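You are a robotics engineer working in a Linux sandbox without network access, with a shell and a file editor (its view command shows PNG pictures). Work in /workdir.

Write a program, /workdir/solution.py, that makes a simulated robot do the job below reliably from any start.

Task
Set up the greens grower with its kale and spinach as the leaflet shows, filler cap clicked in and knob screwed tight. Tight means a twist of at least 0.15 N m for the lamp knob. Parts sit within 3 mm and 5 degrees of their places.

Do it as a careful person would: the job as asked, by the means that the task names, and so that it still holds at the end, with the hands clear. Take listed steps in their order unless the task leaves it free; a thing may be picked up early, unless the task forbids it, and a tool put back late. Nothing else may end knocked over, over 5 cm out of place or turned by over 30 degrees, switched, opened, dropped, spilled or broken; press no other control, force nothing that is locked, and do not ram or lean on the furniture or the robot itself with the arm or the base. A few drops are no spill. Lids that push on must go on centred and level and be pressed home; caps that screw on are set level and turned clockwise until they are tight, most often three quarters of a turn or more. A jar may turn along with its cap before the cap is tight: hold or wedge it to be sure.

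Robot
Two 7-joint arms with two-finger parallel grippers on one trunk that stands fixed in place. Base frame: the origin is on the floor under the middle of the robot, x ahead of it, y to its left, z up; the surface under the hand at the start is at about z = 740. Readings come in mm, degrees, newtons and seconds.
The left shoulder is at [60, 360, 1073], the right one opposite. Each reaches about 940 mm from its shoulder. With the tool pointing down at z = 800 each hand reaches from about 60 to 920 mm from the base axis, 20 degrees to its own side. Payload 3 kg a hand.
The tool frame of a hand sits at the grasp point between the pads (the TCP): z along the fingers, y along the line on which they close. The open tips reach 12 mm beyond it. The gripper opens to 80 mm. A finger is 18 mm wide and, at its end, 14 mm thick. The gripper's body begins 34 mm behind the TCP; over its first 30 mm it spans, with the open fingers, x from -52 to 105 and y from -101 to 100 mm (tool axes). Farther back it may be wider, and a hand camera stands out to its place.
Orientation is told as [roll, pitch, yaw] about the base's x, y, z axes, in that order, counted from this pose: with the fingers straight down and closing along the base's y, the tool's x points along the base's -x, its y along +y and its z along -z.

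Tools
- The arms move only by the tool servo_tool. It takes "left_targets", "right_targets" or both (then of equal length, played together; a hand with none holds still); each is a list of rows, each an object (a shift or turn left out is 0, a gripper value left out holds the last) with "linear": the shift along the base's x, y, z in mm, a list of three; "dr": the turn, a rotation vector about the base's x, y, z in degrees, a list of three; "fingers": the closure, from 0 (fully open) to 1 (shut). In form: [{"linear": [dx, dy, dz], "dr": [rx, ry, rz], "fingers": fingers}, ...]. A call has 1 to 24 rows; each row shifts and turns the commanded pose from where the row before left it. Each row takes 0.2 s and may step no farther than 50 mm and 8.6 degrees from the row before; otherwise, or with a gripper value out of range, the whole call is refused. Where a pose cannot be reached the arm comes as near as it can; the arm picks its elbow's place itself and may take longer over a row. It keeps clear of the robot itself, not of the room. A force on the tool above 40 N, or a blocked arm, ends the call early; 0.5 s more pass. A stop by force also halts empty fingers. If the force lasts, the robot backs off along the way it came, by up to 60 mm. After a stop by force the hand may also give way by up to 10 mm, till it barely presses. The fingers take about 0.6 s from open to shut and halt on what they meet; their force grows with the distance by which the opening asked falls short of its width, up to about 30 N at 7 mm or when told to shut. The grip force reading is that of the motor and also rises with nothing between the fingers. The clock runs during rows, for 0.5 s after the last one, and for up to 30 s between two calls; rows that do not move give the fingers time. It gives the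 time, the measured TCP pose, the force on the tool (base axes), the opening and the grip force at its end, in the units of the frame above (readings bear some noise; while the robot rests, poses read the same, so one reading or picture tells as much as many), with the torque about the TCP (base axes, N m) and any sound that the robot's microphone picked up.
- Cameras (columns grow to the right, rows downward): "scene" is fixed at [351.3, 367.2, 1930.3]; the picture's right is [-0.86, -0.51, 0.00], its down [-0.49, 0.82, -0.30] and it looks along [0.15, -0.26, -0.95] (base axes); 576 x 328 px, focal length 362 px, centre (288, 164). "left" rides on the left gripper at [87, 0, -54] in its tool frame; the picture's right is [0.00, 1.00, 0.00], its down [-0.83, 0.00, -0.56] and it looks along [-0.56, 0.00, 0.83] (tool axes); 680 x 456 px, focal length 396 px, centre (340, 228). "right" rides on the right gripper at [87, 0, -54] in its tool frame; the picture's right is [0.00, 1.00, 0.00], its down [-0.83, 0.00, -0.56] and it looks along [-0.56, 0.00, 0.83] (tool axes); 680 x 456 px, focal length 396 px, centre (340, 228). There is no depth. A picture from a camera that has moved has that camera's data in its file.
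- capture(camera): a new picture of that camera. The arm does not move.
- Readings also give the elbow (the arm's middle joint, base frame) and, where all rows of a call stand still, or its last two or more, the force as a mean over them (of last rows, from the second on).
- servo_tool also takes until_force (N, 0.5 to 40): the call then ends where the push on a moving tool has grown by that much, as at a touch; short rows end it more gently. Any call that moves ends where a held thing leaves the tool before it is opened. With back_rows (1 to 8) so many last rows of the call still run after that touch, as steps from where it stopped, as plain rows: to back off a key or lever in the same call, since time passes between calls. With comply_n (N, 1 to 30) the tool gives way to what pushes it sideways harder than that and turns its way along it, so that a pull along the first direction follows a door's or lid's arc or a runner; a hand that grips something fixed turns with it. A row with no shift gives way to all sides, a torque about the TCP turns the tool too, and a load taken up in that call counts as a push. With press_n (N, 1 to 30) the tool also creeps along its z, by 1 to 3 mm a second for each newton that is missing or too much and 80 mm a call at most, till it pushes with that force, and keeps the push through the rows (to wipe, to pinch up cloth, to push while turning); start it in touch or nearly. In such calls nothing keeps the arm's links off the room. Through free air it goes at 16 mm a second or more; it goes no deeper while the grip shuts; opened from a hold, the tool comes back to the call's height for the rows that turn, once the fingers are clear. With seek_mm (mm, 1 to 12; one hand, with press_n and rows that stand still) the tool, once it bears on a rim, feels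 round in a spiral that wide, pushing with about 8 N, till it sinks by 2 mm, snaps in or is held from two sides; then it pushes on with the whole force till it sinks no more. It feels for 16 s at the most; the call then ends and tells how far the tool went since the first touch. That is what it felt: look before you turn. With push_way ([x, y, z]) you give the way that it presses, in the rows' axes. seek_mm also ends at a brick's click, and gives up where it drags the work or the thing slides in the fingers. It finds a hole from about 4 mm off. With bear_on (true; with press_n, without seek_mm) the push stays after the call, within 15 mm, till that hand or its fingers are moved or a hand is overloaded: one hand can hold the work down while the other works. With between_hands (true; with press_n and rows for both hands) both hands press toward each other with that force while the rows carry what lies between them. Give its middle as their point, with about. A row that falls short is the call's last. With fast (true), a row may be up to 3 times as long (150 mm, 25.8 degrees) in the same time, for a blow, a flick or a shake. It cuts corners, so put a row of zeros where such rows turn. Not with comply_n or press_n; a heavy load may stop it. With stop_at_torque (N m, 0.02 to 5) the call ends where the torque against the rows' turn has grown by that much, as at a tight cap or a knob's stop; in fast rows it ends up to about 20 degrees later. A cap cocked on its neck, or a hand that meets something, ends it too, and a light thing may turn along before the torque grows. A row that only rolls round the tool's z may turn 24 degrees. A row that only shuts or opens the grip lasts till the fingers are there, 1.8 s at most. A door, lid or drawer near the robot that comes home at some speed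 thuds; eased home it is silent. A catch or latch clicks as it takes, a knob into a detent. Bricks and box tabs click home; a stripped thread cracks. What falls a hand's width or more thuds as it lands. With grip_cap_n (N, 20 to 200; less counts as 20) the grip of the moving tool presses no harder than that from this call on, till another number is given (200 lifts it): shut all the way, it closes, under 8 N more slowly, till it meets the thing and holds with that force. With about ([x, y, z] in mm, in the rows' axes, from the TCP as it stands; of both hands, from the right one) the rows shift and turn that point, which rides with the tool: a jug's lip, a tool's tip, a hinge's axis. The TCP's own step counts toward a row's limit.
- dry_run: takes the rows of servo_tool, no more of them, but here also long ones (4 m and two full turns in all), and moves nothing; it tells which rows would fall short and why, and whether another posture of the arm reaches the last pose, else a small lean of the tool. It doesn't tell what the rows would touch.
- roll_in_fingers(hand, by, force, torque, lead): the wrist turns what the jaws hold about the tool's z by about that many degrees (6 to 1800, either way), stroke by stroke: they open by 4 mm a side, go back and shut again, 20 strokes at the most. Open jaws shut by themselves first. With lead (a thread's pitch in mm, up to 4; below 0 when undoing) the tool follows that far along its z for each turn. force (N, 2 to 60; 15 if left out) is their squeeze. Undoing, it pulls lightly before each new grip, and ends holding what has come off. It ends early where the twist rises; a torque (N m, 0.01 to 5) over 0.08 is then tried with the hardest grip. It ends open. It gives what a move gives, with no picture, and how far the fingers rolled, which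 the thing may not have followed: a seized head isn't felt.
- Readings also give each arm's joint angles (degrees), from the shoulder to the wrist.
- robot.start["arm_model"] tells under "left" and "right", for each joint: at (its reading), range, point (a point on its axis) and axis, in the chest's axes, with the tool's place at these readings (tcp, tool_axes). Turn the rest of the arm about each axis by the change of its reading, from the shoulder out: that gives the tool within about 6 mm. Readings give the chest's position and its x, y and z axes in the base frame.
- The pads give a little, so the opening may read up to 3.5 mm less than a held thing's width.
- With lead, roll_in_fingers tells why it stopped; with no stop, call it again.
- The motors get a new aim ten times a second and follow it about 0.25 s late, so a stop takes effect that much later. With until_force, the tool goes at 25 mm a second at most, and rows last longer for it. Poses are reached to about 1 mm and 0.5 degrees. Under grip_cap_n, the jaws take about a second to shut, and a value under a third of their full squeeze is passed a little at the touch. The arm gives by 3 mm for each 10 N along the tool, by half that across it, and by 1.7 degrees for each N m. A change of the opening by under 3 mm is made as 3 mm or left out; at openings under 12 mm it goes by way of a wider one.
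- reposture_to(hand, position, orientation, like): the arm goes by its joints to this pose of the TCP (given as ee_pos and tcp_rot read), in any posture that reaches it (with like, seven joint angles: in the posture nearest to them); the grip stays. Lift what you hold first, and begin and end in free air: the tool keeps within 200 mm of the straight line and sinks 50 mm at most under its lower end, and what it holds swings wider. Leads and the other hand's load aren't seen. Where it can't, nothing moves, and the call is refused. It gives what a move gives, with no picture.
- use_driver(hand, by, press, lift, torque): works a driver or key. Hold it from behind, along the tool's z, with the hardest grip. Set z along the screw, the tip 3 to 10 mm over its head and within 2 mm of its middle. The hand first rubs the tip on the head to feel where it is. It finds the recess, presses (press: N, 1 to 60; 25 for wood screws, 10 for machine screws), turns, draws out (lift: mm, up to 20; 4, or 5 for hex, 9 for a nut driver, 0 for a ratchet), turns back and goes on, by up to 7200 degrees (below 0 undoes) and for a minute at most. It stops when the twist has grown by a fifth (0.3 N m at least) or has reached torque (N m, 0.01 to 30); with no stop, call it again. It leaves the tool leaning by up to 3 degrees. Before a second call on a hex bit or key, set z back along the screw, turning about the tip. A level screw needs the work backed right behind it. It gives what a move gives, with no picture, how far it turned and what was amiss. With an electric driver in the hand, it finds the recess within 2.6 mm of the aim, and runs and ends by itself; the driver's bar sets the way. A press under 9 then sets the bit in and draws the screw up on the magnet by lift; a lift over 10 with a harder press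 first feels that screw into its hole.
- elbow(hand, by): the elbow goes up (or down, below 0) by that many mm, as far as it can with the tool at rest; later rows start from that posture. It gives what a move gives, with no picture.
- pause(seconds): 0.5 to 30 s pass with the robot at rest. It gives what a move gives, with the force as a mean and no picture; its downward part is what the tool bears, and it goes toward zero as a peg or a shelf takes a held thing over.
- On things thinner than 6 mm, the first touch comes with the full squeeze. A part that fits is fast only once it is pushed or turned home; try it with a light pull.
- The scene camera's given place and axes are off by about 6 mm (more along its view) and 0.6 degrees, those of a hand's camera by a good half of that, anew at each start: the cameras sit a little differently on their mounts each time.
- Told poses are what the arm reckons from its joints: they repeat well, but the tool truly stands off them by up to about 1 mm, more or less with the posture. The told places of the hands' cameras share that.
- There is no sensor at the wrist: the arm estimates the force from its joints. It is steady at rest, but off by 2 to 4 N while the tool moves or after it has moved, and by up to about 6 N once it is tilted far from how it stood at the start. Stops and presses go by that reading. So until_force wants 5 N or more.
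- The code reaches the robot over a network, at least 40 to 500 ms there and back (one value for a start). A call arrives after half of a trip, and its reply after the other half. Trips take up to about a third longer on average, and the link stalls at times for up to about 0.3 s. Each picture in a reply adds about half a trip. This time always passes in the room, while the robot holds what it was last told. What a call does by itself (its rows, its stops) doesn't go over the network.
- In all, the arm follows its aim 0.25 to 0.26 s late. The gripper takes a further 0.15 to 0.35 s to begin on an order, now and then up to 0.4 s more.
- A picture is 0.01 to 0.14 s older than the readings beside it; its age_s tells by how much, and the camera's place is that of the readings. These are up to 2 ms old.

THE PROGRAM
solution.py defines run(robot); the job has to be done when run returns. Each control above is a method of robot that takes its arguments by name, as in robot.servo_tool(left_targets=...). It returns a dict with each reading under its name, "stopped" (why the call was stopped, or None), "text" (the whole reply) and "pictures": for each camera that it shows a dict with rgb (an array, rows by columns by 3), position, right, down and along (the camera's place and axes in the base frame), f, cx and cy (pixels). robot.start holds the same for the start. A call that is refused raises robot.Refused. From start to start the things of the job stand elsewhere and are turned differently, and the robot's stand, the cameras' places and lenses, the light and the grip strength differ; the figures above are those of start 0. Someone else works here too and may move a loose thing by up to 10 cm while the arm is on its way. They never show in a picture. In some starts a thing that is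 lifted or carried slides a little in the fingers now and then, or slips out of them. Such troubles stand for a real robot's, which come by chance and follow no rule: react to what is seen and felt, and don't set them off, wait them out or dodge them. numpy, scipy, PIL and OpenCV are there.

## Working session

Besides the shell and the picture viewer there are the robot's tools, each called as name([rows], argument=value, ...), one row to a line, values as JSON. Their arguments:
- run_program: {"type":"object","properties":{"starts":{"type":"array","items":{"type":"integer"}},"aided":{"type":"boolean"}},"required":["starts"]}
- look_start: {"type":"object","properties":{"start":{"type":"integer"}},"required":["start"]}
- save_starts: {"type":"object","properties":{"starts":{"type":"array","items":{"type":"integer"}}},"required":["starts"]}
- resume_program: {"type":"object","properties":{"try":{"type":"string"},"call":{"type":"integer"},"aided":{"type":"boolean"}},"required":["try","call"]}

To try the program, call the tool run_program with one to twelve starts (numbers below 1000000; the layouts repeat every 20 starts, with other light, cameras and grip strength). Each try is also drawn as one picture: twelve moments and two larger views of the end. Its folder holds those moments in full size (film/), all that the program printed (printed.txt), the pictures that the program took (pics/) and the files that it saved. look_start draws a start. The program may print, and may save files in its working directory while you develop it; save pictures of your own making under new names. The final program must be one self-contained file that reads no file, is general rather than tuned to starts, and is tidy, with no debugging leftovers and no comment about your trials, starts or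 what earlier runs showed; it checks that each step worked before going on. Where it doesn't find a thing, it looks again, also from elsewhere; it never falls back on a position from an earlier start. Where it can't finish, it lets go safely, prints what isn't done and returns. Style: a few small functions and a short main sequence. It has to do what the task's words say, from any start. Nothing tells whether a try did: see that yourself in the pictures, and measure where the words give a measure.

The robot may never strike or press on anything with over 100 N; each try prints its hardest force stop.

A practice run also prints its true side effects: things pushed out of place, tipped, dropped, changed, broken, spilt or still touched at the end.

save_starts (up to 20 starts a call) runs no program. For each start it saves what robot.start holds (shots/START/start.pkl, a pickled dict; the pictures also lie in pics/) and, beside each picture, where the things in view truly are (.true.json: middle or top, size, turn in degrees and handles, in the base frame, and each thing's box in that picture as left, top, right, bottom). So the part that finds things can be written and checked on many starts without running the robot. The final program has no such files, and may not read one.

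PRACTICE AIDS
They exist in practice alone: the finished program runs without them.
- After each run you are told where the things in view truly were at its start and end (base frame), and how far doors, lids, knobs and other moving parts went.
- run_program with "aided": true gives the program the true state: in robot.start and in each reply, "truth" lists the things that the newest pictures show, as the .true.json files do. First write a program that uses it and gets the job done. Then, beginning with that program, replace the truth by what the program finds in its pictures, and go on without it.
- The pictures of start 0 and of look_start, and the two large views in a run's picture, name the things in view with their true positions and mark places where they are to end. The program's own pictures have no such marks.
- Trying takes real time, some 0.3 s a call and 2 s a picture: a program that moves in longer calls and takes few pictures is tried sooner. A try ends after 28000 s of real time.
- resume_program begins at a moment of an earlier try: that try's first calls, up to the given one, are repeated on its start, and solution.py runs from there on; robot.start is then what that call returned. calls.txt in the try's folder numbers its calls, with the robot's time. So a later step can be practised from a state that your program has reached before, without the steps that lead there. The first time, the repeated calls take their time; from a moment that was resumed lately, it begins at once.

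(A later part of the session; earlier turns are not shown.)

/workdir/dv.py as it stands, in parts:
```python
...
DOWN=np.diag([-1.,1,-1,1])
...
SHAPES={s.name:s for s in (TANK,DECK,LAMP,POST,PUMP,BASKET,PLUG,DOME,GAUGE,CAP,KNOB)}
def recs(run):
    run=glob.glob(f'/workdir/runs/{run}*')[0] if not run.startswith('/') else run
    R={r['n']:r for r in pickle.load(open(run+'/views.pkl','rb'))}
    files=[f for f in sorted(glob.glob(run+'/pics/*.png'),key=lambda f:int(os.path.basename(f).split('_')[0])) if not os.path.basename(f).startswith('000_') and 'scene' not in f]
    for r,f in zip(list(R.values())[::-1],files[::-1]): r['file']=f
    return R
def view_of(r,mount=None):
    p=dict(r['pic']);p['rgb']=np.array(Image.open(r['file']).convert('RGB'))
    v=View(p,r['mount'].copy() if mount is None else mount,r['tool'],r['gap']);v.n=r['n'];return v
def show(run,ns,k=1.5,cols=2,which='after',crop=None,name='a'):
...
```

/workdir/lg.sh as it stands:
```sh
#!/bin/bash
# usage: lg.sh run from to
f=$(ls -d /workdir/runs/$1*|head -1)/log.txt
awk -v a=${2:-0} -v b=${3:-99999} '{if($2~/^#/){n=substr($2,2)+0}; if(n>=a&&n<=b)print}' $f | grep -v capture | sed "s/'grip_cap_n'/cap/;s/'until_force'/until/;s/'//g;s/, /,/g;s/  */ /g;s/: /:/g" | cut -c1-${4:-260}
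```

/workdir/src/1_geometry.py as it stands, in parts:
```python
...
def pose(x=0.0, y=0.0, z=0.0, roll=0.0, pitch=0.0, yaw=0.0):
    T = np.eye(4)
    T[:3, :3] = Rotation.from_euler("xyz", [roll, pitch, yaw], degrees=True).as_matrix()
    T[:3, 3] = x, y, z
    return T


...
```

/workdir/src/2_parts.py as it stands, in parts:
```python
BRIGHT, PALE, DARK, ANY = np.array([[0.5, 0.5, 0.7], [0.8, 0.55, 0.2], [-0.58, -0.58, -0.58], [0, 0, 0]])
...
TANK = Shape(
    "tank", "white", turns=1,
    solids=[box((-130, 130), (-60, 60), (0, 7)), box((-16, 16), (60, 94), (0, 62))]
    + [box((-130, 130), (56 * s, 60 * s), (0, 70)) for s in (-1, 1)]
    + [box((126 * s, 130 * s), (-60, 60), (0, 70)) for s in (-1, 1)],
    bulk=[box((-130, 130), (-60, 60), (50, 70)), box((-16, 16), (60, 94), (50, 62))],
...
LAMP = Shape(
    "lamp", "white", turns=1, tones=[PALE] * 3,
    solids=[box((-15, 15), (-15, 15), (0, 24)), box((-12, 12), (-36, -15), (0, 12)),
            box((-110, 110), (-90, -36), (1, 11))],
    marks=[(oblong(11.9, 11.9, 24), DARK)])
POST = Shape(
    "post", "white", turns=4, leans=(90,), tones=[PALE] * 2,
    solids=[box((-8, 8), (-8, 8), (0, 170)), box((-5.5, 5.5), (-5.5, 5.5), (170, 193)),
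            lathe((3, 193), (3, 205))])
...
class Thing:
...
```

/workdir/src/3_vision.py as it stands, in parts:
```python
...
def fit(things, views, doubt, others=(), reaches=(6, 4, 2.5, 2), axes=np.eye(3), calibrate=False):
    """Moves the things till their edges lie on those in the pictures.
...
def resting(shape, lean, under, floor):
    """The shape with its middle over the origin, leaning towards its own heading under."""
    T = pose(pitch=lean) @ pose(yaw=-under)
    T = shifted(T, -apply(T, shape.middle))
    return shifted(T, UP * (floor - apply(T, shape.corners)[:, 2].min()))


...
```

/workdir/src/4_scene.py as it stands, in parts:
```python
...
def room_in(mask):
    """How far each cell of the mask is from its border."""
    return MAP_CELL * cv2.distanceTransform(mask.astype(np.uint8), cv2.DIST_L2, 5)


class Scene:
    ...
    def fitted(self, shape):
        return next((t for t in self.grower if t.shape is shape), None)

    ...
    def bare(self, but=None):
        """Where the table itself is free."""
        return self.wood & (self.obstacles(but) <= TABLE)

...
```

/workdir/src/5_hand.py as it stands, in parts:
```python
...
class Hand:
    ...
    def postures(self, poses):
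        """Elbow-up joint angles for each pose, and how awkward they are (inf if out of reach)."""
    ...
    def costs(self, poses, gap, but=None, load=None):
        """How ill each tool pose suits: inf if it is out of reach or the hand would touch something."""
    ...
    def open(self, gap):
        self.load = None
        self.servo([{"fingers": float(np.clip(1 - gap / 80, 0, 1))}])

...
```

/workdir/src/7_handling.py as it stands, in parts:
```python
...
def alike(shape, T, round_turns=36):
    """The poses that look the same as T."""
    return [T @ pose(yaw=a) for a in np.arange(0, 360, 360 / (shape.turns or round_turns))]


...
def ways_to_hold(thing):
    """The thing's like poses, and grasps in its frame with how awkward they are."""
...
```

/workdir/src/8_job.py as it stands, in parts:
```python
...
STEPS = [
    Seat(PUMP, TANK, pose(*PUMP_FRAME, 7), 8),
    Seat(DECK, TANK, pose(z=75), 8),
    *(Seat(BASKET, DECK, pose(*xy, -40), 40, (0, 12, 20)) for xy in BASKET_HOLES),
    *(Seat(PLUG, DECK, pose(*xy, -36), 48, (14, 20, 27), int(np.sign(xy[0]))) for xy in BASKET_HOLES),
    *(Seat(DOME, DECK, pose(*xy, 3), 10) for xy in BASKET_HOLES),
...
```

```bash
cd /workdir; for r in runs/013*; do echo $r $(stat -c %y $r/solution.py | cut -c12-19) $(stat -c %y $r/log.txt| cut -c12-19); done; ./lg.sh 013_start44 350 373 210; grep -E "seated|plan |stock" runs/013_start44/log.txt | tail -32 | cut -c1-150
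```

```text
runs/013_start44 18:14:23 18:57:39
runs/013_start49 18:14:21 18:33:06
runs/013_start50 18:14:21 18:38:31
runs/013_start61 18:14:15 18:31:28
499 #350 repos l {} [577.9,114.8,964.8] [-0.2,-0.1,-87.1] F [-0.8,-1.4,0.3] g 79.9 0.0 
499 fit deck [349,351] d [1.52 2.34 0.09] [-0. -0. -0.] sup 0.72
499 fit tank [349,351] d [-0.89 -0.25 -0.07] [-0. -0. 0.] sup 0.75
499 plan post [262]
501 #352 repos l {} [521.2,391.8,942.4] [1.4,27.7,-92.2] F [1.2,-0.7,0.0] g 79.9 0.0 
502 #353 servo l {n:1,d:[0,0,0],f:0.68} [521.3,391.5,942.3] [1.4,27.7,-92.2] F [1.1,-0.8,-0.1] g 25.4 0.0 
504 #354 servo l {n:3,d:[0.0,0.0,-117.0]} [520.8,390.7,825.9] [1.5,27.7,-92.1] F [0.4,0.9,0.2] g 25.4 0.0 
504 fit post [355] d [-0.42 1.1 -0.14] [-0.2 -0. -0. ] sup 0.86
505 #356 servo l {n:1,d:[-0.4,1.1,-30.1]} [520.8,392.3,795.6] [1.5,27.7,-92.1] F [0.2,-0.3,0.5] g 25.4 0.1 
507 #357 servo l {until:8,n:6,d:[0.0,0.0,-30.0]} [520.8,392.2,765.5] [1.4,27.7,-92.2] F [0.4,-0.1,0.6] g 25.4 0.1 
508 #358 servo l {cap:200,n:2,d:[0,0,0],f:1.0} [520.7,392.2,765.5] [1.5,27.3,-92.1] F [0.5,-0.1,1.7] g 15.9 28.0 
509 #359 servo l {n:3,d:[0.0,0.0,30.0]} [520.4,392.3,795.6] [1.5,27.4,-92.2] F [1.1,0.2,0.0] g 15.9 28.0 
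511 #360 servo l {n:4,d:[0.0,0.0,147.1]} [520.3,392.4,943.2] [1.4,27.3,-92.2] F [0.2,-0.2,-1.3] g 15.9 27.9 
514 #361 repos l {} [594.1,114.8,1044.7] [-0.1,-61.9,-97.8] F [-1.8,-2.1,0.4] g 15.9 27.9 
516 #362 servo l {n:3,d:[0.0,0.0,-92.1]} [594.6,115.4,952.8] [-0.3,-62.3,-97.8] F [-2.7,-3.3,0.9] g 15.9 27.9 
516 watch 45 223.49048044267766
519 #363 repos r {} [470.7,-10.9,1058.7] [0.0,-8.0,44.7] F [-0.2,-1.6,-0.8] g 44.0 0.2 
519 watch 105 235.40709691230725
522 #365 repos r {} [639.0,-56.0,1058.3] [0.2,-7.9,104.8] F [-0.2,-0.9,0.0] g 44.0 0.1 
525 #367 repos r {} [380.3,-539.2,1060.2] [-0.2,-0.2,-0.1] F [0.7,-1.3,-1.6] g 44.0 0.1 
525 fit post [364,366] d [-0.73 -0.33 1. ] [ 0. 0.3 -0.1] sup 0.63
525 fit post [364,366] d [-0.86 -0.57 1.57] [-0. 1. 0.2] sup 0.74
525 fit post [364,366] d [ 0.68 -1.06 -0.69] [-0. 8.1 -0.4] sup 0.69
525 fit post [364,366] d [-1.9 -0.42 4.77] [-0. -6.7 0.4] sup 0.74
525 fit post [364,366] d [-1.79 -0.54 1.01] [-0. 1.1 0.2] sup 0.73
525 fit post [364,366] d [-0.3 -0.98 -1.35] [-0.1 8.4 -0.2] sup 0.68
525 fit post [364,366] d [-3.13 -0.38 4.02] [-0. -6.7 0.3] sup 0.72
525 fit post [364,366] d [-1.56 -0.53 1.1 ] [-0. 1. 0.2] sup 0.67
525 fit post [364,366] d [-0.78 -0.96 -1.66] [-0.1 8.4 -0.2] sup 0.63
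525 fit post [364,366] d [-2.6 -0.35 4.18] [-0. -6.7 0.3] sup 0.66
525 fit deck [364,366] d [-1.19 -2.09 -0.02] [0. 0. 0.2] sup 0.92
525 fit tank [364,366] d [-0.08 -0.63 -0.03] [ 0. -0. 0.1] sup 0.93
527 #368 servo l {n:2,d:[-1.1,-1.4,-18.3]} [592.8,113.7,933.8] [-0.4,-62.3,-97.2] F [-2.4,-2.6,1.7] g 15.9 28.0 
530 #369 servo l {until:6,n:13,d:[0.0,0.0,-50.0]} [593.1,113.4,887.2] [-0.5,-62.2,-97.1] F [-2.6,-2.9,0.9] g 15.9 28.3 STOP row 13 (left hand):force 
530 depth post [ 0.27 -0.52 -0.76]
530 depth post [ 0.27 -0.52 -0.76]
531 #370 servo l {n:1,d:[0,0,0],f:0.68} [593.1,113.4,887.2] [-0.4,-62.2,-97.2] F [-2.4,-2.8,1.1] g 25.9 0.1 
533 #371 servo l {n:3,d:[0.0,0.0,50.0]} [592.8,114.5,936.5] [-0.6,-62.1,-97.0] F [-2.7,-2.6,1.0] g 25.9 0.0 
533 MISHAP the post is not seen in its place
534 #372 servo l {n:1,d:[0,0,0],f:0.0} [593.1,114.1,937.2] [-0.4,-62.4,-97.1] F [-2.2,-3.1,1.8] g 79.9 0.0 
535 #373 servo l {n:2,d:[0.0,0.0,57.6]} [592.9,113.7,994.8] [-0.5,-62.3,-97.0] F [-2.7,-2.1,1.3] g 79.9 0.0 
432 seated dome 0.76 3.5 0.71 0.48
432 plan gauge [3]
458 seated gauge 1.01 0.3 1.0 0.93
458 plan filler cap [4]
485 seated filler cap 0.44 0.3 0.98 1.0
499 plan post [262]
555 seated post 1.38 0.3 0.44 0.75
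574 stock [('pos', 831, 180, 753, 90, 0.54, 0.0)]
584 plan post [9999]
594 seated post 0.79 0.1 0.47 0.64
609 stock []
615 plan post [9999]
626 seated post 0.49 0.2 0.49 0.65
643 stock []
651 plan post [9999]
661 seated post 0.61 0.3 0.51 0.63
661 plan lamp [14]
705 seated lamp 1.33 0.5 0.2 0.23
722 stock []
722 plan lamp [14]
769 seated lamp 0.7 0.2 0.17 0.23
786 stock []
786 plan lamp [14]
832 seated lamp 0.48 0.4 0.15 0.24
849 stock []
849 plan lamp [14]
896 seated lamp 0.6 0.2 0.17 0.24
913 stock []
913 plan lamp [14]
942 seated lamp 2.31 3.1 0.67 1.0
946 plan knob [1]
1152 seated knob 2.66 1.1 0.82 1.0
```

```bash
cd /workdir; ./lg.sh 013_start44 450 455 200;  ./lg.sh 013_start44 590 631 420 | grep -v "fit knob"; python3 -c "
from dv import *
R=recs('013_start44');print([n for n in R if 372<n<380 or 450<n<456 or n>590])
"
```

```text
675 #450 servo l {n:7,d:[0.0,0.0,251.6]} [641.6,407.6,1053.8] [-0.5,-0.6,-93.3] F [-0.2,-1.6,-1.3] g 30.0 28.1 
679 #451 repos l {} [541.3,136.9,1054.8] [0.2,-0.1,8.3] F [0.4,-1.1,-0.3] g 30.0 28.1 
679 fit lamp [452] d [-1.72 0.24 -0.03] [-0.1 -0.1 0.1] sup 0.63
679 fit lamp [452] d [-1.8 0.12 -0.66] [ 0.9 0.7 -0.2] sup 0.60
679 fit lamp [452] d [-0.25 0.3 0.14] [ 0. 7. -0.1] sup 0.69
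679 fit lamp [452] d [-1.35 -0.2 -0.35] [-0.6 -5.6 0.4] sup 0.57
679 fit lamp [452] d [ 0.05 -0.05 -0.17] [ 0.3 -2.4 -0.1] sup 0.36
679 fit lamp [452] d [ 0.82 0.3 -1.54] [-0.7 -5.3 -0.1] sup 0.39
679 fit lamp [452] d [-1.26 -0.04 2.57] [0.4 1.2 0.2] sup 0.37
679 fit lamp [452] d [-0.13 0.07 -1. ] [ 0.1 8.6 -0.1] sup 0.36
679 fit lamp [452] d [0.83 0.19 0.04] [-0.6 1. 0.2] sup 0.20
679 fit lamp [452] d [0.14 0.13 0.09] [-0.3 10.4 0.2] sup 0.36
679 fit deck [452] d [0.31 0.54 0. ] [ 0. -0. -0.3] sup 0.62
679 fit post [452] d [ 0.21 -1.22 0. ] [ 0.3 0. -0. ] sup 0.55
681 #453 servo l {n:2,d:[-0.8,-1.6,-42.3]} [540.7,135.6,1012.4] [0.4,0.0,8.2] F [-0.9,-1.5,-0.3] g 30.0 27.6 
681 fit lamp [454] d [ 0.3 -0.2 0.06] [0.9 0. 0. ] sup 0.65
681 fit lamp [454] d [-0.37 0.03 0.9 ] [ 0.2 1.4 -0.5] sup 0.64
681 fit lamp [454] d [1.46 0.12 1.55] [-0.3 7.3 -0.3] sup 0.73
681 fit lamp [454] d [-2.06 -0.01 0.75] [ 0.4 -4.8 0. ] sup 0.64
681 fit lamp [454] d [-0.45 0.13 -2.75] [-0.2 -0.1 -0.1] sup 0.72
681 fit lamp [454] d [ 0.97 0.21 -1.77] [-0.5 4. -0.1] sup 0.58
681 fit lamp [454] d [ 0.01 0.12 -1.15] [-0.8 4.2 0.2] sup 0.24
681 fit lamp [454] d [ 0.88 -0.04 -0.37] [-0.2 4.3 -0.1] sup 0.28
681 fit lamp [454] d [ 0.3 0.19 -0.36] [-0.5 2.9 0.1] sup 0.28
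681 fit lamp [454] d [-0.4 -0.1 0.33] [-0.2 1.6 0.2] sup 0.35
681 fit deck [454] d [-0.36 0.11 -0.01] [-0. 0. -0.] sup 0.49
681 MISHAP the grower is not where it was
682 #455 servo l {n:2,d:[0.0,0.0,42.4]} [540.8,135.4,1054.8] [0.6,0.2,8.3] F [-0.8,-0.9,-1.0] g 30.0 27.5 
923 #590 servo l {n:1,d:[-1.0,-1.0,-30.2]} [643.5,411.6,803.2] [-0.4,-0.6,-93.9] F [0.5,-0.2,1.4] g 40.0 0.1 
924 #591 servo l {until:8,n:6,d:[0.0,0.0,-30.0]} [643.6,411.3,772.8] [-0.5,-0.6,-93.9] F [0.3,-1.7,0.8] g 40.0 0.1 
926 #592 servo l {cap:200,n:2,d:[0,0,0],f:1.0} [643.6,411.2,772.8] [-0.5,-0.6,-93.9] F [0.1,-2.2,0.9] g 30.0 27.8 
927 #593 servo l {n:3,d:[0.0,0.0,30.0]} [643.8,411.7,802.0] [-0.4,-0.6,-93.9] F [-0.2,-0.5,-2.3] g 30.0 27.6 
929 #594 servo l {n:7,d:[0.0,0.0,252.2]} [642.9,411.2,1053.6] [-0.5,-0.6,-93.9] F [0.6,-1.2,-0.6] g 30.0 27.4 
933 #595 repos l {} [542.4,135.8,1054.7] [0.5,-0.5,8.2] F [0.6,-0.9,-0.3] g 30.0 28.1 
933 fit lamp [596] d [-2.24 0.35 -0.1 ] [ 0.3 0.1 -0. ] sup 0.60
933 fit lamp [596] d [-1.91 0.25 -0.81] [ 1.1 1. -0.1] sup 0.70
933 fit lamp [596] d [-0.08 0.27 -0.73] [ 1. 8.6 -0.2] sup 0.68
933 fit lamp [596] d [-1.14 0.08 0.63] [0.4 3.7 0.1] sup 0.35
933 fit lamp [596] d [-0.57 0.3 -0.09] [ 0.4 -3. -0.1] sup 0.33
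933 fit lamp [596] d [-0.13 0.39 1.15] [-0.1 3.6 0.2] sup 0.34
933 fit lamp [596] d [-0.42 0.01 1.96] [-0. 0.5 0.3] sup 0.34
933 fit lamp [596] d [ 0.79 0.02 -1.82] [-0.3 7.3 0.1] sup 0.33
933 fit lamp [596] d [-0.24 0.43 -1.74] [ 0.2 -2.2 -0.1] sup 0.13
933 fit lamp [596] d [-1.41 0.38 0.1 ] [0.6 9.5 0.1] sup 0.34
933 fit deck [596] d [0.07 0.57 0. ] [ 0. -0. 0.] sup 0.54
933 fit post [596] d [0.08 0.01 0. ] [-0. -0. -0.] sup 0.64
935 #597 servo l {n:2,d:[-2.1,-0.1,-42.4]} [540.7,135.2,1012.6] [0.6,-0.6,8.6] F [0.6,-1.0,-0.1] g 30.0 28.1 
935 fit lamp [598] d [-0.3 -0.04 -0.02] [ 0.4 0.1 -0.1] sup 0.61
935 fit lamp [598] d [-0.04 -0.15 -0.38] [ 0.7 0.9 -0.2] sup 0.70
935 fit lamp [598] d [1.53 0.1 0.59] [-0.6 6.5 -0.4] sup 0.63
935 fit lamp [598] d [-2.07 -0.02 -0.18] [ 0.4 -6.1 -0.1] sup 0.64
935 fit lamp [598] d [ 0.91 -0.04 2.65] [-0.4 2.6 0.2] sup 0.32
935 fit lamp [598] d [ 0.19 0. -0.99] [-0.2 -9.9 -0. ] sup 0.44
935 fit lamp [598] d [-0.3 -0.24 1.77] [ 1.5 0.4 -0.3] sup 0.41
935 fit lamp [598] d [ 0.25 0.12 -0.52] [ 0.5 7.4 -0.2] sup 0.38
935 fit lamp [598] d [ 1.31 0.21 -1.06] [-0.9 4.8 -0.1] sup 0.25
935 fit lamp [598] d [ 0.27 -0.09 0.67] [-0.2 9.2 0. ] sup 0.40
935 fit deck [598] d [-0.2 -0.3 -0.01] [-0. 0. -0.] sup 0.51
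935 fit post [598] d [-0.1 -0.1 -0.01] [ 0.1 -0.1 -0. ] sup 0.54
936 #599 servo l {n:2,d:[-0.7,-0.7,-17.8]} [540.1,134.6,994.4] [1.3,-1.0,8.1] F [-0.3,-0.1,-0.4] g 30.0 28.6 
940 #600 servo l {until:6,n:11,d:[0.0,0.0,-43.0]} [540.1,134.7,955.1] [1.3,-1.0,8.2] F [0.6,-1.2,0.6] g 30.0 27.7 STOP row 11 (left hand):force 
940 depth lamp [ 0.4 -0.09 -0.5 ]
940 depth lamp [ 0.4 -0.09 -0.5 ]
941 #601 servo l {n:1,d:[0,0,0],f:0.5} [540.1,134.7,955.1] [1.3,-1.0,8.2] F [0.5,-1.3,0.4] g 40.0 0.2 
942 #602 servo l {n:3,d:[0.0,0.0,50.0]} [539.8,135.3,1005.1] [1.3,-1.0,8.2] F [0.5,-1.7,0.2] g 40.0 0.0 
942 fit lamp [603] d [ 1.35 -1.23 -1.41] [3. 0.3 2.6] sup 0.67
942 seated lamp 2.31 3.1 0.67 1.0
942 STEP 18 knob after call 603
943 #604 servo l {n:2,d:[0.0,0.0,49.5]} [539.6,135.4,1054.6] [1.3,-1.0,8.1] F [0.7,-1.3,-0.4] g 40.0 0.0 
946 #605 repos l {} [379.6,540.1,1059.9] [0.1,-0.2,-0.2] F [0.6,-2.1,0.5] g 40.0 0.0 
946 plan knob [1]
950 #606 repos r {} [751.9,-294.9,1054.5] [-0.2,0.1,10.1] F [0.6,-0.8,-0.4] g 44.0 0.1 
950 #607 servo r {n:1,d:[0,0,0],f:0.51} [751.2,-295.2,1055.3] [-0.2,0.1,10.1] F [0.5,-0.4,-0.3] g 38.9 0.0 
952 #608 servo r {n:6,d:[0.0,0.0,-229.6]} [751.2,-294.9,825.0] [-0.2,0.1,10.1] F [-1.4,-0.1,-0.7] g 38.9 0.2 
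954 #610 servo r {n:1,d:[-0.3,0.2,-30.2]} [750.7,-295.0,794.9] [-0.2,0.1,10.1] F [0.0,-0.6,-0.4] g 38.9 0.1 
956 #611 servo r {until:8,n:6,d:[0.0,0.0,-30.0]} [751.0,-294.8,764.6] [-0.2,0.1,10.1] F [0.8,0.4,-1.5] g 38.9 0.1 
957 #612 servo r {cap:200,n:2,d:[0,0,0],f:1.0} [751.0,-294.9,764.5] [-0.2,0.1,10.1] F [0.9,0.4,-1.3] g 29.2 27.6 
958 #613 servo r {n:3,d:[0.0,0.0,30.0]} [751.2,-294.9,794.3] [-0.2,0.2,10.1] F [-0.7,0.2,0.1] g 29.2 27.7 
960 #614 servo r {n:7,d:[0.0,0.0,259.8]} [751.0,-294.6,1054.3] [-0.2,0.2,10.1] F [0.7,-1.3,-2.7] g 29.2 27.8 
962 #615 repos r {} [541.5,135.2,1055.1] [0.1,-0.8,48.3] F [1.2,-0.2,0.4] g 29.2 27.6 
962 SLID knob [-3.65095841 -0.10399949 3.62221856] [ 1.39541366e-02 -5.83701403e+00 9.85926756e-04]
962 fit deck [616] d [-0.63 -2.21 -0. ] [-0. 0. -0.2] sup 0.98
962 fit post [616] d [0.14 0.08 0. ] [0.1 0.1 0. ] sup 0.27
964 #617 servo r {n:2,d:[-2.2,-4.0,-47.4]} [539.6,130.4,1007.7] [0.1,5.4,48.3] F [0.6,0.4,-0.9] g 29.2 28.0 
964 fit deck [618] d [-0.12 0.13 0.02] [-0. -0. 0.2] sup 1.00
964 fit post [618] d [-0.25 0.19 0. ] [0. 0. 0.] sup 0.34
966 #619 servo r {n:2,d:[-0.5,0.1,-18.0]} [539.1,130.2,988.9] [0.1,5.4,48.3] F [0.2,1.1,-0.6] g 29.2 28.3 
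968 #620 servo r {until:6,n:10,d:[0.0,0.0,-19.0]} [539.0,131.5,979.3] [0.1,5.4,48.3] F [0.5,-0.9,0.6] g 29.2 28.1 STOP row 8 (right hand):force 
968 depth knob [-0.06 0.26 5.04]
968 depth knob [-0.06 0.26 5.04]
1035 #621 roll_ r {by:1200,force:25,torque:0.22,lead:1.0} [542.7,136.8,978.1] [-4.3,-1.4,-62.7] F [0.9,1.0,-0.5] g 44.8 0.1 fingers rolled:1010.0 / strokes:7
1100 #623 roll_ r {by:1200,force:25,torque:0.22,lead:1.0} [545.5,140.5,975.6] [-4.8,-0.6,-52.7] F [0.5,-0.2,0.1] g 44.6 0.1 fingers rolled:890.0 / strokes:6
1148 #625 roll_ r {by:1200,force:25,torque:0.22,lead:1.0} [542.7,139.2,974.4] [4.6,-1.3,151.2] F [1.4,-1.8,-0.8] g 44.3 0.0 STOP the twist at the wrist rose to the torque asked for fingers rolled:389.0 / strokes:5 / stopped:the twist at the wrist rose to the torque asked for
1150 #627 servo r {n:1,d:[0,0,0],f:0.51} [542.7,139.2,974.5] [4.6,-1.3,151.2] F [1.3,-1.9,-0.7] g 39.4 0.6 
1152 #628 servo r {n:3,d:[0.0,0.0,50.0]} [543.2,139.6,1024.6] [4.7,-1.3,151.2] F [0.4,1.8,0.1] g 39.4 0.0 
1152 seated knob 2.66 1.1 0.82 1.0
1153 #630 servo r {n:1,d:[0.0,0.0,38.8]} [542.8,140.0,1063.5] [4.6,-1.3,151.2] F [-1.1,-1.2,0.1] g 39.4 0.0 
1156 #631 repos r {} [379.6,-539.9,1063.3] [0.1,-0.1,-0.2] F [0.8,0.2,0.1] g 39.4 0.1 
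[375, 377, 379, 452, 454, 596, 598, 603, 609, 616, 618, 622, 624, 626, 629]
```

```bash
cd /workdir; python3 -c "
import dv
from dv import *
R=recs('013_start44')
for n in R:
    s={}
    for f in R[n]['fits']: s.setdefault(f['name'],f)
    R[n]['fits']=list(s.values())
dv.recs=lambda r:R
dv.show('013_start44',[364,375,377,596,598,603,616,618,629],k=.95,cols=3)
"
```

```text
(no output)
```

View /workdir/v/a.png

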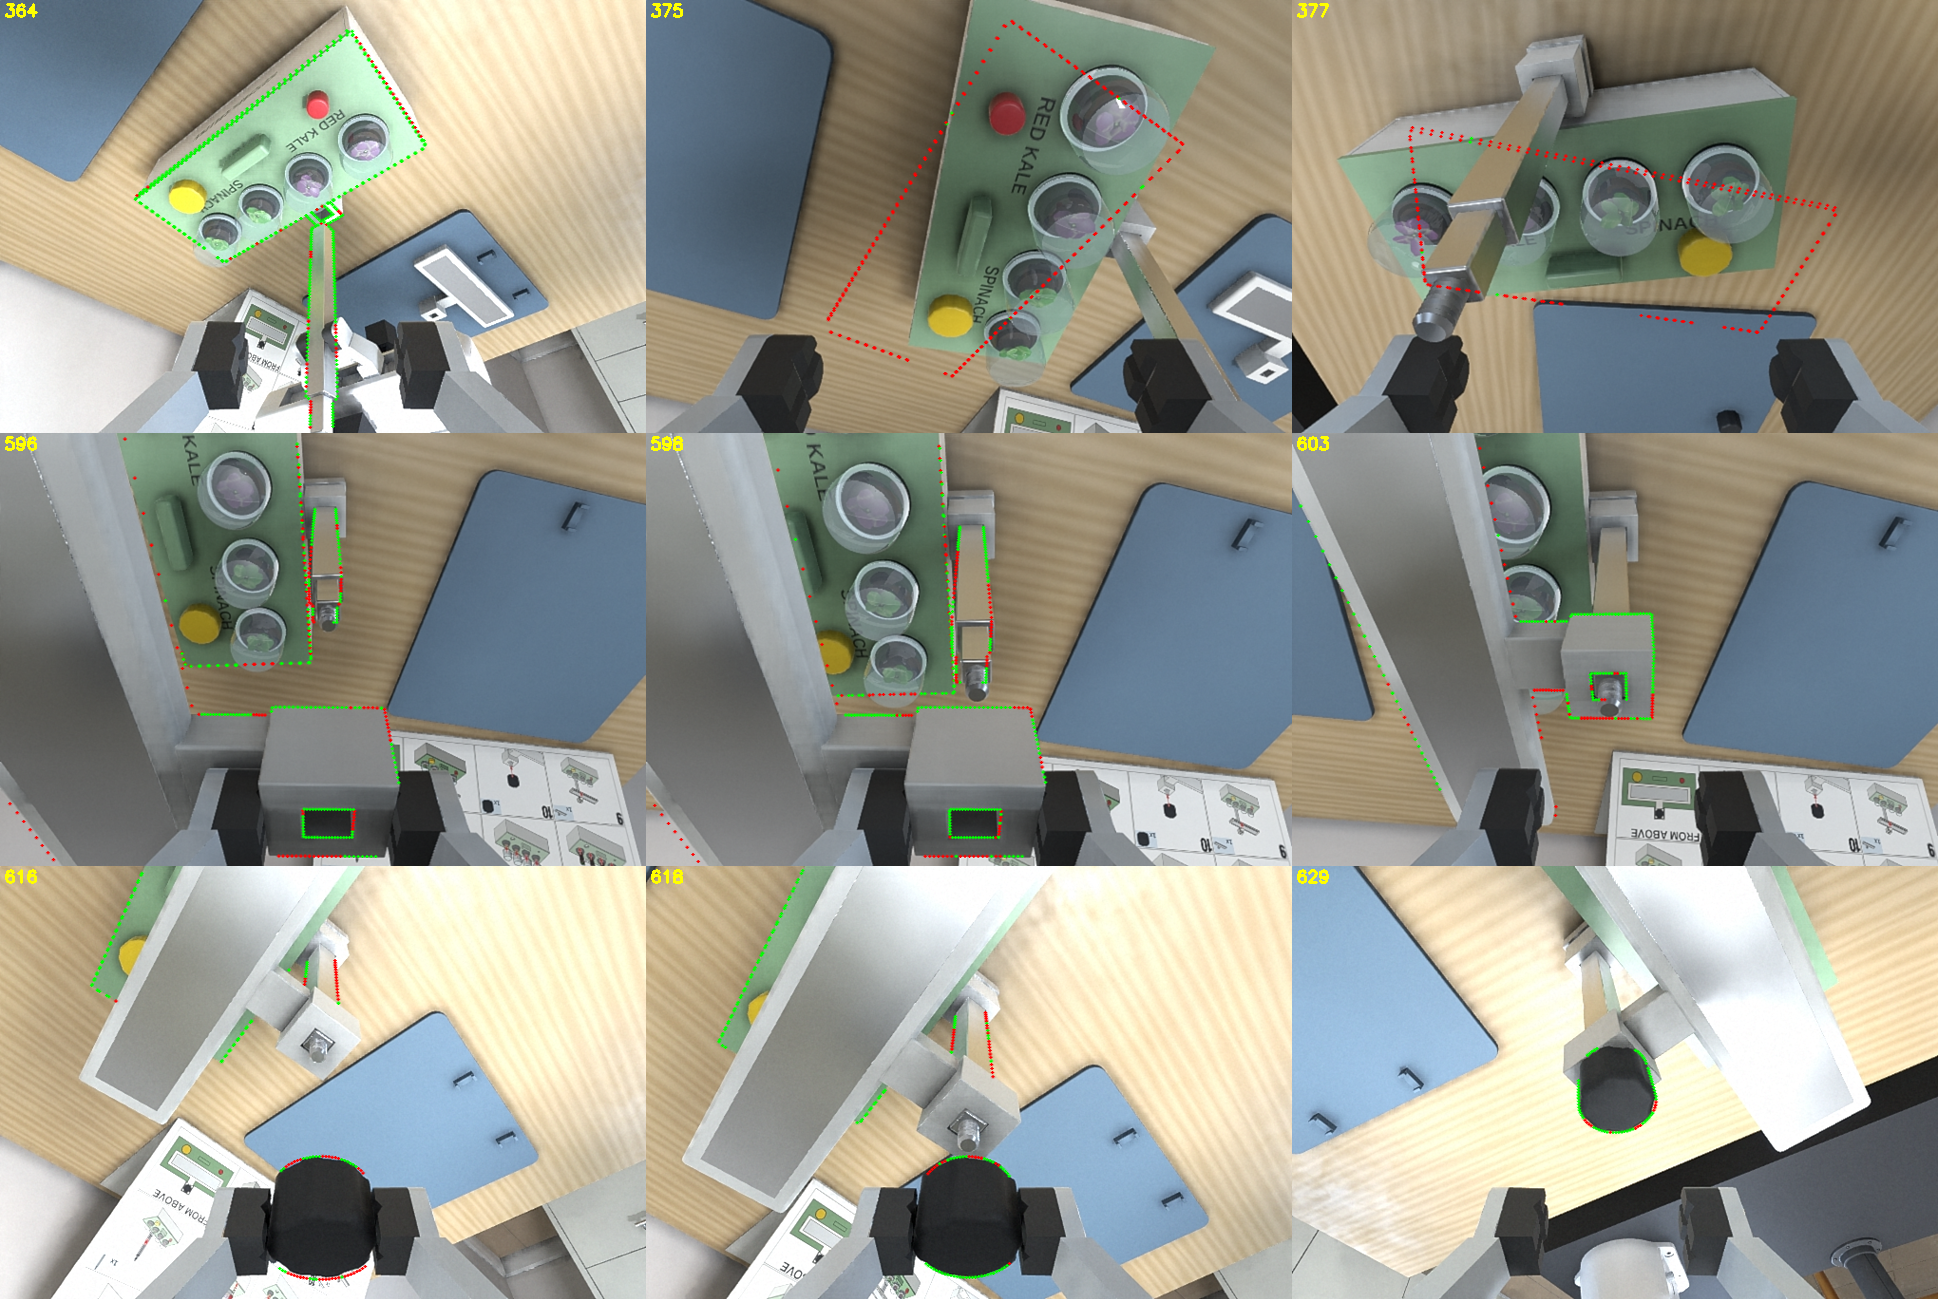

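```bash
cd /workdir; ./lg.sh 013_start61 219 223 200; ./lg.sh 013_start50 388 391 200;  grep -E "^(223|22[12]) " runs/013_start61/calls.txt | cut -c1-300; echo; ./lg.sh 013_start50 62 68 200; ./lg.sh 013_start50 460 464 200; ./lg.sh 013_start49 256 260 200;  ./lg.sh 013_start49 354 357 200; ./lg.sh 013_start49 260 312 150 | grep -E "seated|stock|plan|SLID|STEP|depth"
```

```text
314 #219 servo r {n:3,d:[0.0,0.0,30.0]} [495.5,-480.7,786.6] [0.2,-24.4,89.9] F [0.7,1.7,-1.8] g 24.0 19.1 
315 #220 servo r {n:4,d:[0.0,0.0,145.4]} [496.1,-481.2,931.6] [0.3,-24.4,89.9] F [0.9,3.3,-0.1] g 24.0 19.7 
319 #221 repos r {} [482.3,17.3,945.0] [-0.3,62.0,76.4] F [1.9,-0.3,0.2] g 24.0 19.8 
320 #222 servo r {n:2,d:[0.0,0.0,-55.0]} [482.3,17.1,890.3] [-0.3,61.9,76.5] F [0.7,-0.4,1.2] g 24.0 19.8 
320 watch 15 67.64052581258358
320 #223 REFUSED reposture_to it found no way there; nothing moved
320 MISHAP the robot refused:it found no way there; nothing moved
547 #388 servo l {n:4,d:[0.0,0.0,150.7]} [513.6,374.8,946.1] [-0.9,-1.3,85.3] F [-1.7,0.5,-1.9] g 15.6 40.7 
552 #389 repos l {} [562.0,11.6,1044.3] [6.9,87.6,-90.5] F [1.4,-0.7,-3.8] g 15.6 40.8 
553 #390 servo l {n:3,d:[0.0,0.0,-92.0]} [562.1,11.6,952.8] [2.6,87.8,-94.9] F [1.1,-1.2,-4.0] g 15.6 41.1 
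553 watch 0 239.2401852105355
553 #391 REFUSED reposture_to it found no way there; nothing moved
553 MISHAP the robot refused:it found no way there; nothing moved
221 319.3 s reposture_to
222 320.4 s servo_tool
223 321.5 s servo_tool

119 fit deck [62] d [-0.31 0.25 -0.12] [-0. 0. -0.1] sup 0.87
120 #63 servo l {n:1,d:[-0.3,0.3,-30.1]} [693.0,381.2,804.8] [0.0,-0.1,85.3] F [-1.2,0.2,0.0] g 21.6 0.0 
122 #64 servo l {until:8,n:6,d:[0.0,0.0,-30.0]} [693.5,381.1,774.1] [0.1,-0.1,85.3] F [-1.0,-0.5,-1.2] g 21.6 0.0 
124 #65 servo l {cap:200,n:2,d:[0,0,0],f:1.0} [693.3,381.2,774.0] [0.0,-0.1,85.3] F [-1.4,-0.5,-1.1] g 12.0 41.1 
125 #66 servo l {n:3,d:[0.0,0.0,30.0]} [693.8,380.9,804.0] [0.2,-0.1,85.3] F [-2.1,0.1,-2.4] g 12.0 40.7 
126 #67 servo l {n:3,d:[0.0,0.0,116.1]} [693.0,381.4,920.6] [-0.2,-0.1,85.3] F [-0.3,0.7,-0.3] g 0.0 32.0 STOP row 3 (left hand):the held thing left the tool 
126 MISHAP the deck slipped out
127 #68 servo l {n:1,d:[0,0,0],f:0.0} [693.0,381.3,920.9] [-0.2,-0.1,85.3] F [-0.3,0.6,-0.2] g 79.5 0.0 
668 #460 servo l {n:1,d:[-0.5,0.9,-30.0]} [513.7,374.3,796.0] [-1.0,-1.1,85.0] F [-0.6,0.2,-1.2] g 25.5 0.1 
670 #461 servo l {until:8,n:6,d:[0.0,0.0,-30.0]} [514.0,374.7,765.6] [-1.0,-1.1,85.0] F [-1.2,1.6,-0.4] g 25.5 0.1 
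671 #462 servo l {cap:200,n:2,d:[0,0,0],f:1.0} [513.9,374.6,765.8] [-1.0,-1.1,85.0] F [-1.3,1.4,-1.1] g 15.6 40.5 
672 #463 servo l {n:3,d:[0.0,0.0,30.0]} [513.2,374.4,796.1] [-1.0,-1.1,85.0] F [-0.5,-0.8,-1.2] g 6.0 0.0 
672 MISHAP the post slipped out
674 #464 servo l {n:1,d:[0,0,0],f:0.0} [513.2,374.4,796.0] [-1.0,-1.1,85.0] F [-0.5,-0.8,-1.1] g 79.5 0.0 
360 #256 servo r {cap:20,n:2,d:[0,0,0],f:1.0} [640.6,-204.9,764.6] [-0.1,-0.1,30.5] F [-0.3,1.2,-0.1] g 42.9 18.4 
361 #257 servo r {n:3,d:[0.0,0.0,30.0]} [640.7,-204.8,793.6] [-0.1,-0.1,30.5] F [-1.3,0.6,-2.2] g 42.9 18.4 
362 #258 servo r {n:4,d:[0.0,0.0,151.8]} [640.4,-205.1,945.8] [-0.1,0.0,30.5] F [-1.3,0.4,-0.9] g 42.9 18.1 
364 #259 repos r {} [590.4,13.9,946.2] [-0.3,-0.1,-4.3] F [-0.4,4.5,-0.9] g 29.7 0.0 STOP stopped (right hand):the held thing left the tool heard:thud / stopped (right hand):the held thing left the to
364 MISHAP the dome slipped out
366 #260 servo r {n:1,d:[0,0,0],f:0.0} [592.1,9.5,946.7] [-0.4,-0.2,-4.3] F [-1.0,1.2,-1.4] g 79.9 0.0 
493 #354 servo l {cap:200,n:2,d:[0,0,0],f:1.0} [469.5,304.4,765.5] [-0.6,27.3,-88.7] F [-0.9,-1.0,0.3] g 15.8 27.8 
494 #355 servo l {n:3,d:[0.0,0.0,30.0]} [468.9,304.5,795.1] [-0.7,27.6,-88.9] F [-0.9,0.5,-2.3] g 15.8 27.8 
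495 #356 servo l {n:4,d:[0.0,0.0,147.2]} [469.0,304.7,936.9] [-0.7,27.5,-88.9] F [-1.4,0.0,-0.6] g 0.0 19.0 STOP row 4 (left hand):the held thing left the tool heard:thud
495 MISHAP the post slipped out
497 #357 servo l {n:1,d:[0,0,0],f:0.0} [468.9,304.5,937.2] [-0.7,27.6,-88.9] F [-1.6,-0.1,-0.5] g 79.5 0.0 
373 seated dome 2.18 3.4 0.77 0.03
373 STEP 12 dome after call 264
373 plan dome [5,4]
396 depth dome [ 0.52 0.24 -0.33]
396 depth dome [ 0.52 0.24 -0.33]
398 seated dome 1.76 3.4 0.71 0.44
398 STEP 13 dome after call 282
398 plan dome [1]
415 SLID dome [ 0.49035028 -0.60876021 13.29199822] [0.07756613 0.7497614 0.00373191]
419 depth dome [0. 0.28 0.15]
419 depth dome [0. 0.28 0.15]
421 seated dome 0.66 1.4 0.58 0.57
421 STEP 14 gauge after call 301
421 plan gauge [5]
```

```bash
cd /workdir; cat >> dv.py <<'E'
def state(run,k):
    import zlib
    d=pickle.loads(zlib.decompress(open(glob.glob(f'/workdir/runs/{run}*')[0]+'/state%02d.z'%k,'rb').read()));sc=Scene();sc.__dict__.update(d['maps'])
    sc.loose,sc.grower=([Thing(SHAPES[x[0]],*x[1:]) for x in d[q]] for q in('loose','grower'));H=[]
    for side in('left','right'):
        h=Hand.__new__(Hand);h.__dict__.update(d['hands'][side]);h.scene=sc;h.load=None;H.append(h)
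    return sc,*H
E
grep stock runs/013_start49/log.txt | tail -6 | head -2; python3 - <<'E'
from dv import *
sc,L,Rr=state('013_start49',16);print(L.model['range'].tolist())
for z in (750,850,950,1050):
    print(z,[(r,int(min(999,L.postures([pose(60+r,360,z,yaw=y)@DOWN for y in (0,)])[1].min()))) for r in (240,270,300,330,360,400)])
post=[t for t in sc.loose if t.shape is POST][0];post.pose=pose(403,320,yaw=6)@resting(POST,90,0,740)
for flip in (0,180):
    post.pose=pose(403,320,yaw=6+flip)@resting(POST,90,0,740);st,gr=ways_to_hold(post)
    goals=alike(POST,sc.fitted(TANK).pose@STEPS[16].place)
    print([ (a,int(min(999,L.costs([st[0]@g],26,post)[0])),int(min(999,L.costs([T@g for T in goals],26,post).min()))) for g,a in gr])
print(room_in(sc.bare(post)).max())
import copy
R=recs('013_start44')
def cp(s,**k): s=copy.copy(s);s.__dict__.update(k);return s
P2=cp(POST,tones=[ANY]*3);L2=cp(LAMP,tones=[ANY]*3)
for n in R:
    for f in R[n]['fits'][:12]:
        if f['name'] in('post','lamp') and n in (355,364,366,391,393,452,454,596,598,603) and f is [g for g in R[n]['fits'] if g['name']==f['name']][0]:
            o=[]
            for s in ((POST,P2) if f['name']=='post' else (LAMP,L2)):
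                t=Thing(s,f['before']);fit([t],[view_of(R[n])],f['doubt'],[Thing(SHAPES[a],b) for a,b in f['others']],reaches=(8,5,3,2),axes=f['axes']);o.append((round(float(t.support),2),(t.pose-f['before'])[:3,3].round(1).tolist()))
            print(n,f['name'],o)
t=Thing(P2,sc.fitted(TANK).pose);sc4=state('013_start44',16)[0];t.pose=sc4.fitted(TANK).pose@STEPS[16].place;fit([t],[view_of(R[n]) for n in (349,351)],(3,3,3,4,4,4),sc4.grower,reaches=(10,7,5,3,2));print('absent',t.support)
E
```

```text
521 stock [('pos', 393, 423, 747, 90, 0.68, 0.0)]
553 stock []
[[-164.0, 164.0], [-99.0, 99.0], [-164.0, 164.0], [6.0, 174.0], [-164.0, 164.0], [-33.0, 179.0], [-209.0, 119.0]]
750 [(240, 999), (270, 999), (300, 999), (330, 53), (360, 37), (400, 23)]
850 [(240, 999), (270, 999), (300, 999), (330, 999), (360, 44), (400, 30)]
950 [(240, 999), (270, 999), (300, 999), (330, 999), (360, 40), (400, 26)]
1050 [(240, 999), (270, 49), (300, 41), (330, 33), (360, 24), (400, 12)]
[(0, 999, 13), (6, 999, 34), (12, 999, 35), (12, 999, 23), (22, 999, 37), (22, 999, 24), (32, 999, 38), (32, 999, 25)]
[(0, 999, 13), (6, 999, 34), (12, 999, 35), (12, 999, 23), (22, 999, 37), (22, 999, 24), (32, 999, 38), (32, 999, 25)]
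146.0
355 post [(0.86, [-0.4, 1.1, -0.5]), (0.86, [-0.4, 1.1, -0.5])]
364 post [(0.82, [-0.1, -0.1, -0.1]), (0.92, [0.0, 0.0, 0.0])]
366 post [(0.55, [-0.3, -0.4, -0.0]), (0.9, [-1.3, -0.4, 0.2])]
452 lamp [(0.62, [1.7, 0.5, 0.2]), (0.82, [2.0, 0.5, -0.2])]
452 post [(0.55, [0.2, -0.6, 0.0]), (0.77, [0.1, -0.7, -0.0])]
454 lamp [(0.66, [-0.2, -0.4, -0.6]), (0.7, [-0.2, -0.5, -0.8])]
596 lamp [(0.59, [2.1, 0.7, -0.1]), (0.74, [1.9, 0.8, 0.2])]
596 post [(0.64, [0.1, -0.1, 0.0]), (0.75, [-0.0, -0.0, -0.0])]
598 lamp [(0.62, [0.2, -0.1, -0.2]), (0.79, [0.1, 0.0, -0.0])]
598 post [(0.54, [0.1, 0.1, -0.0]), (0.68, [0.1, -0.1, -0.0])]
603 lamp [(0.67, [-0.4, -0.9, 0.6]), (0.83, [-0.1, -1.0, -0.1])]
absent 0.10747663551401869
```

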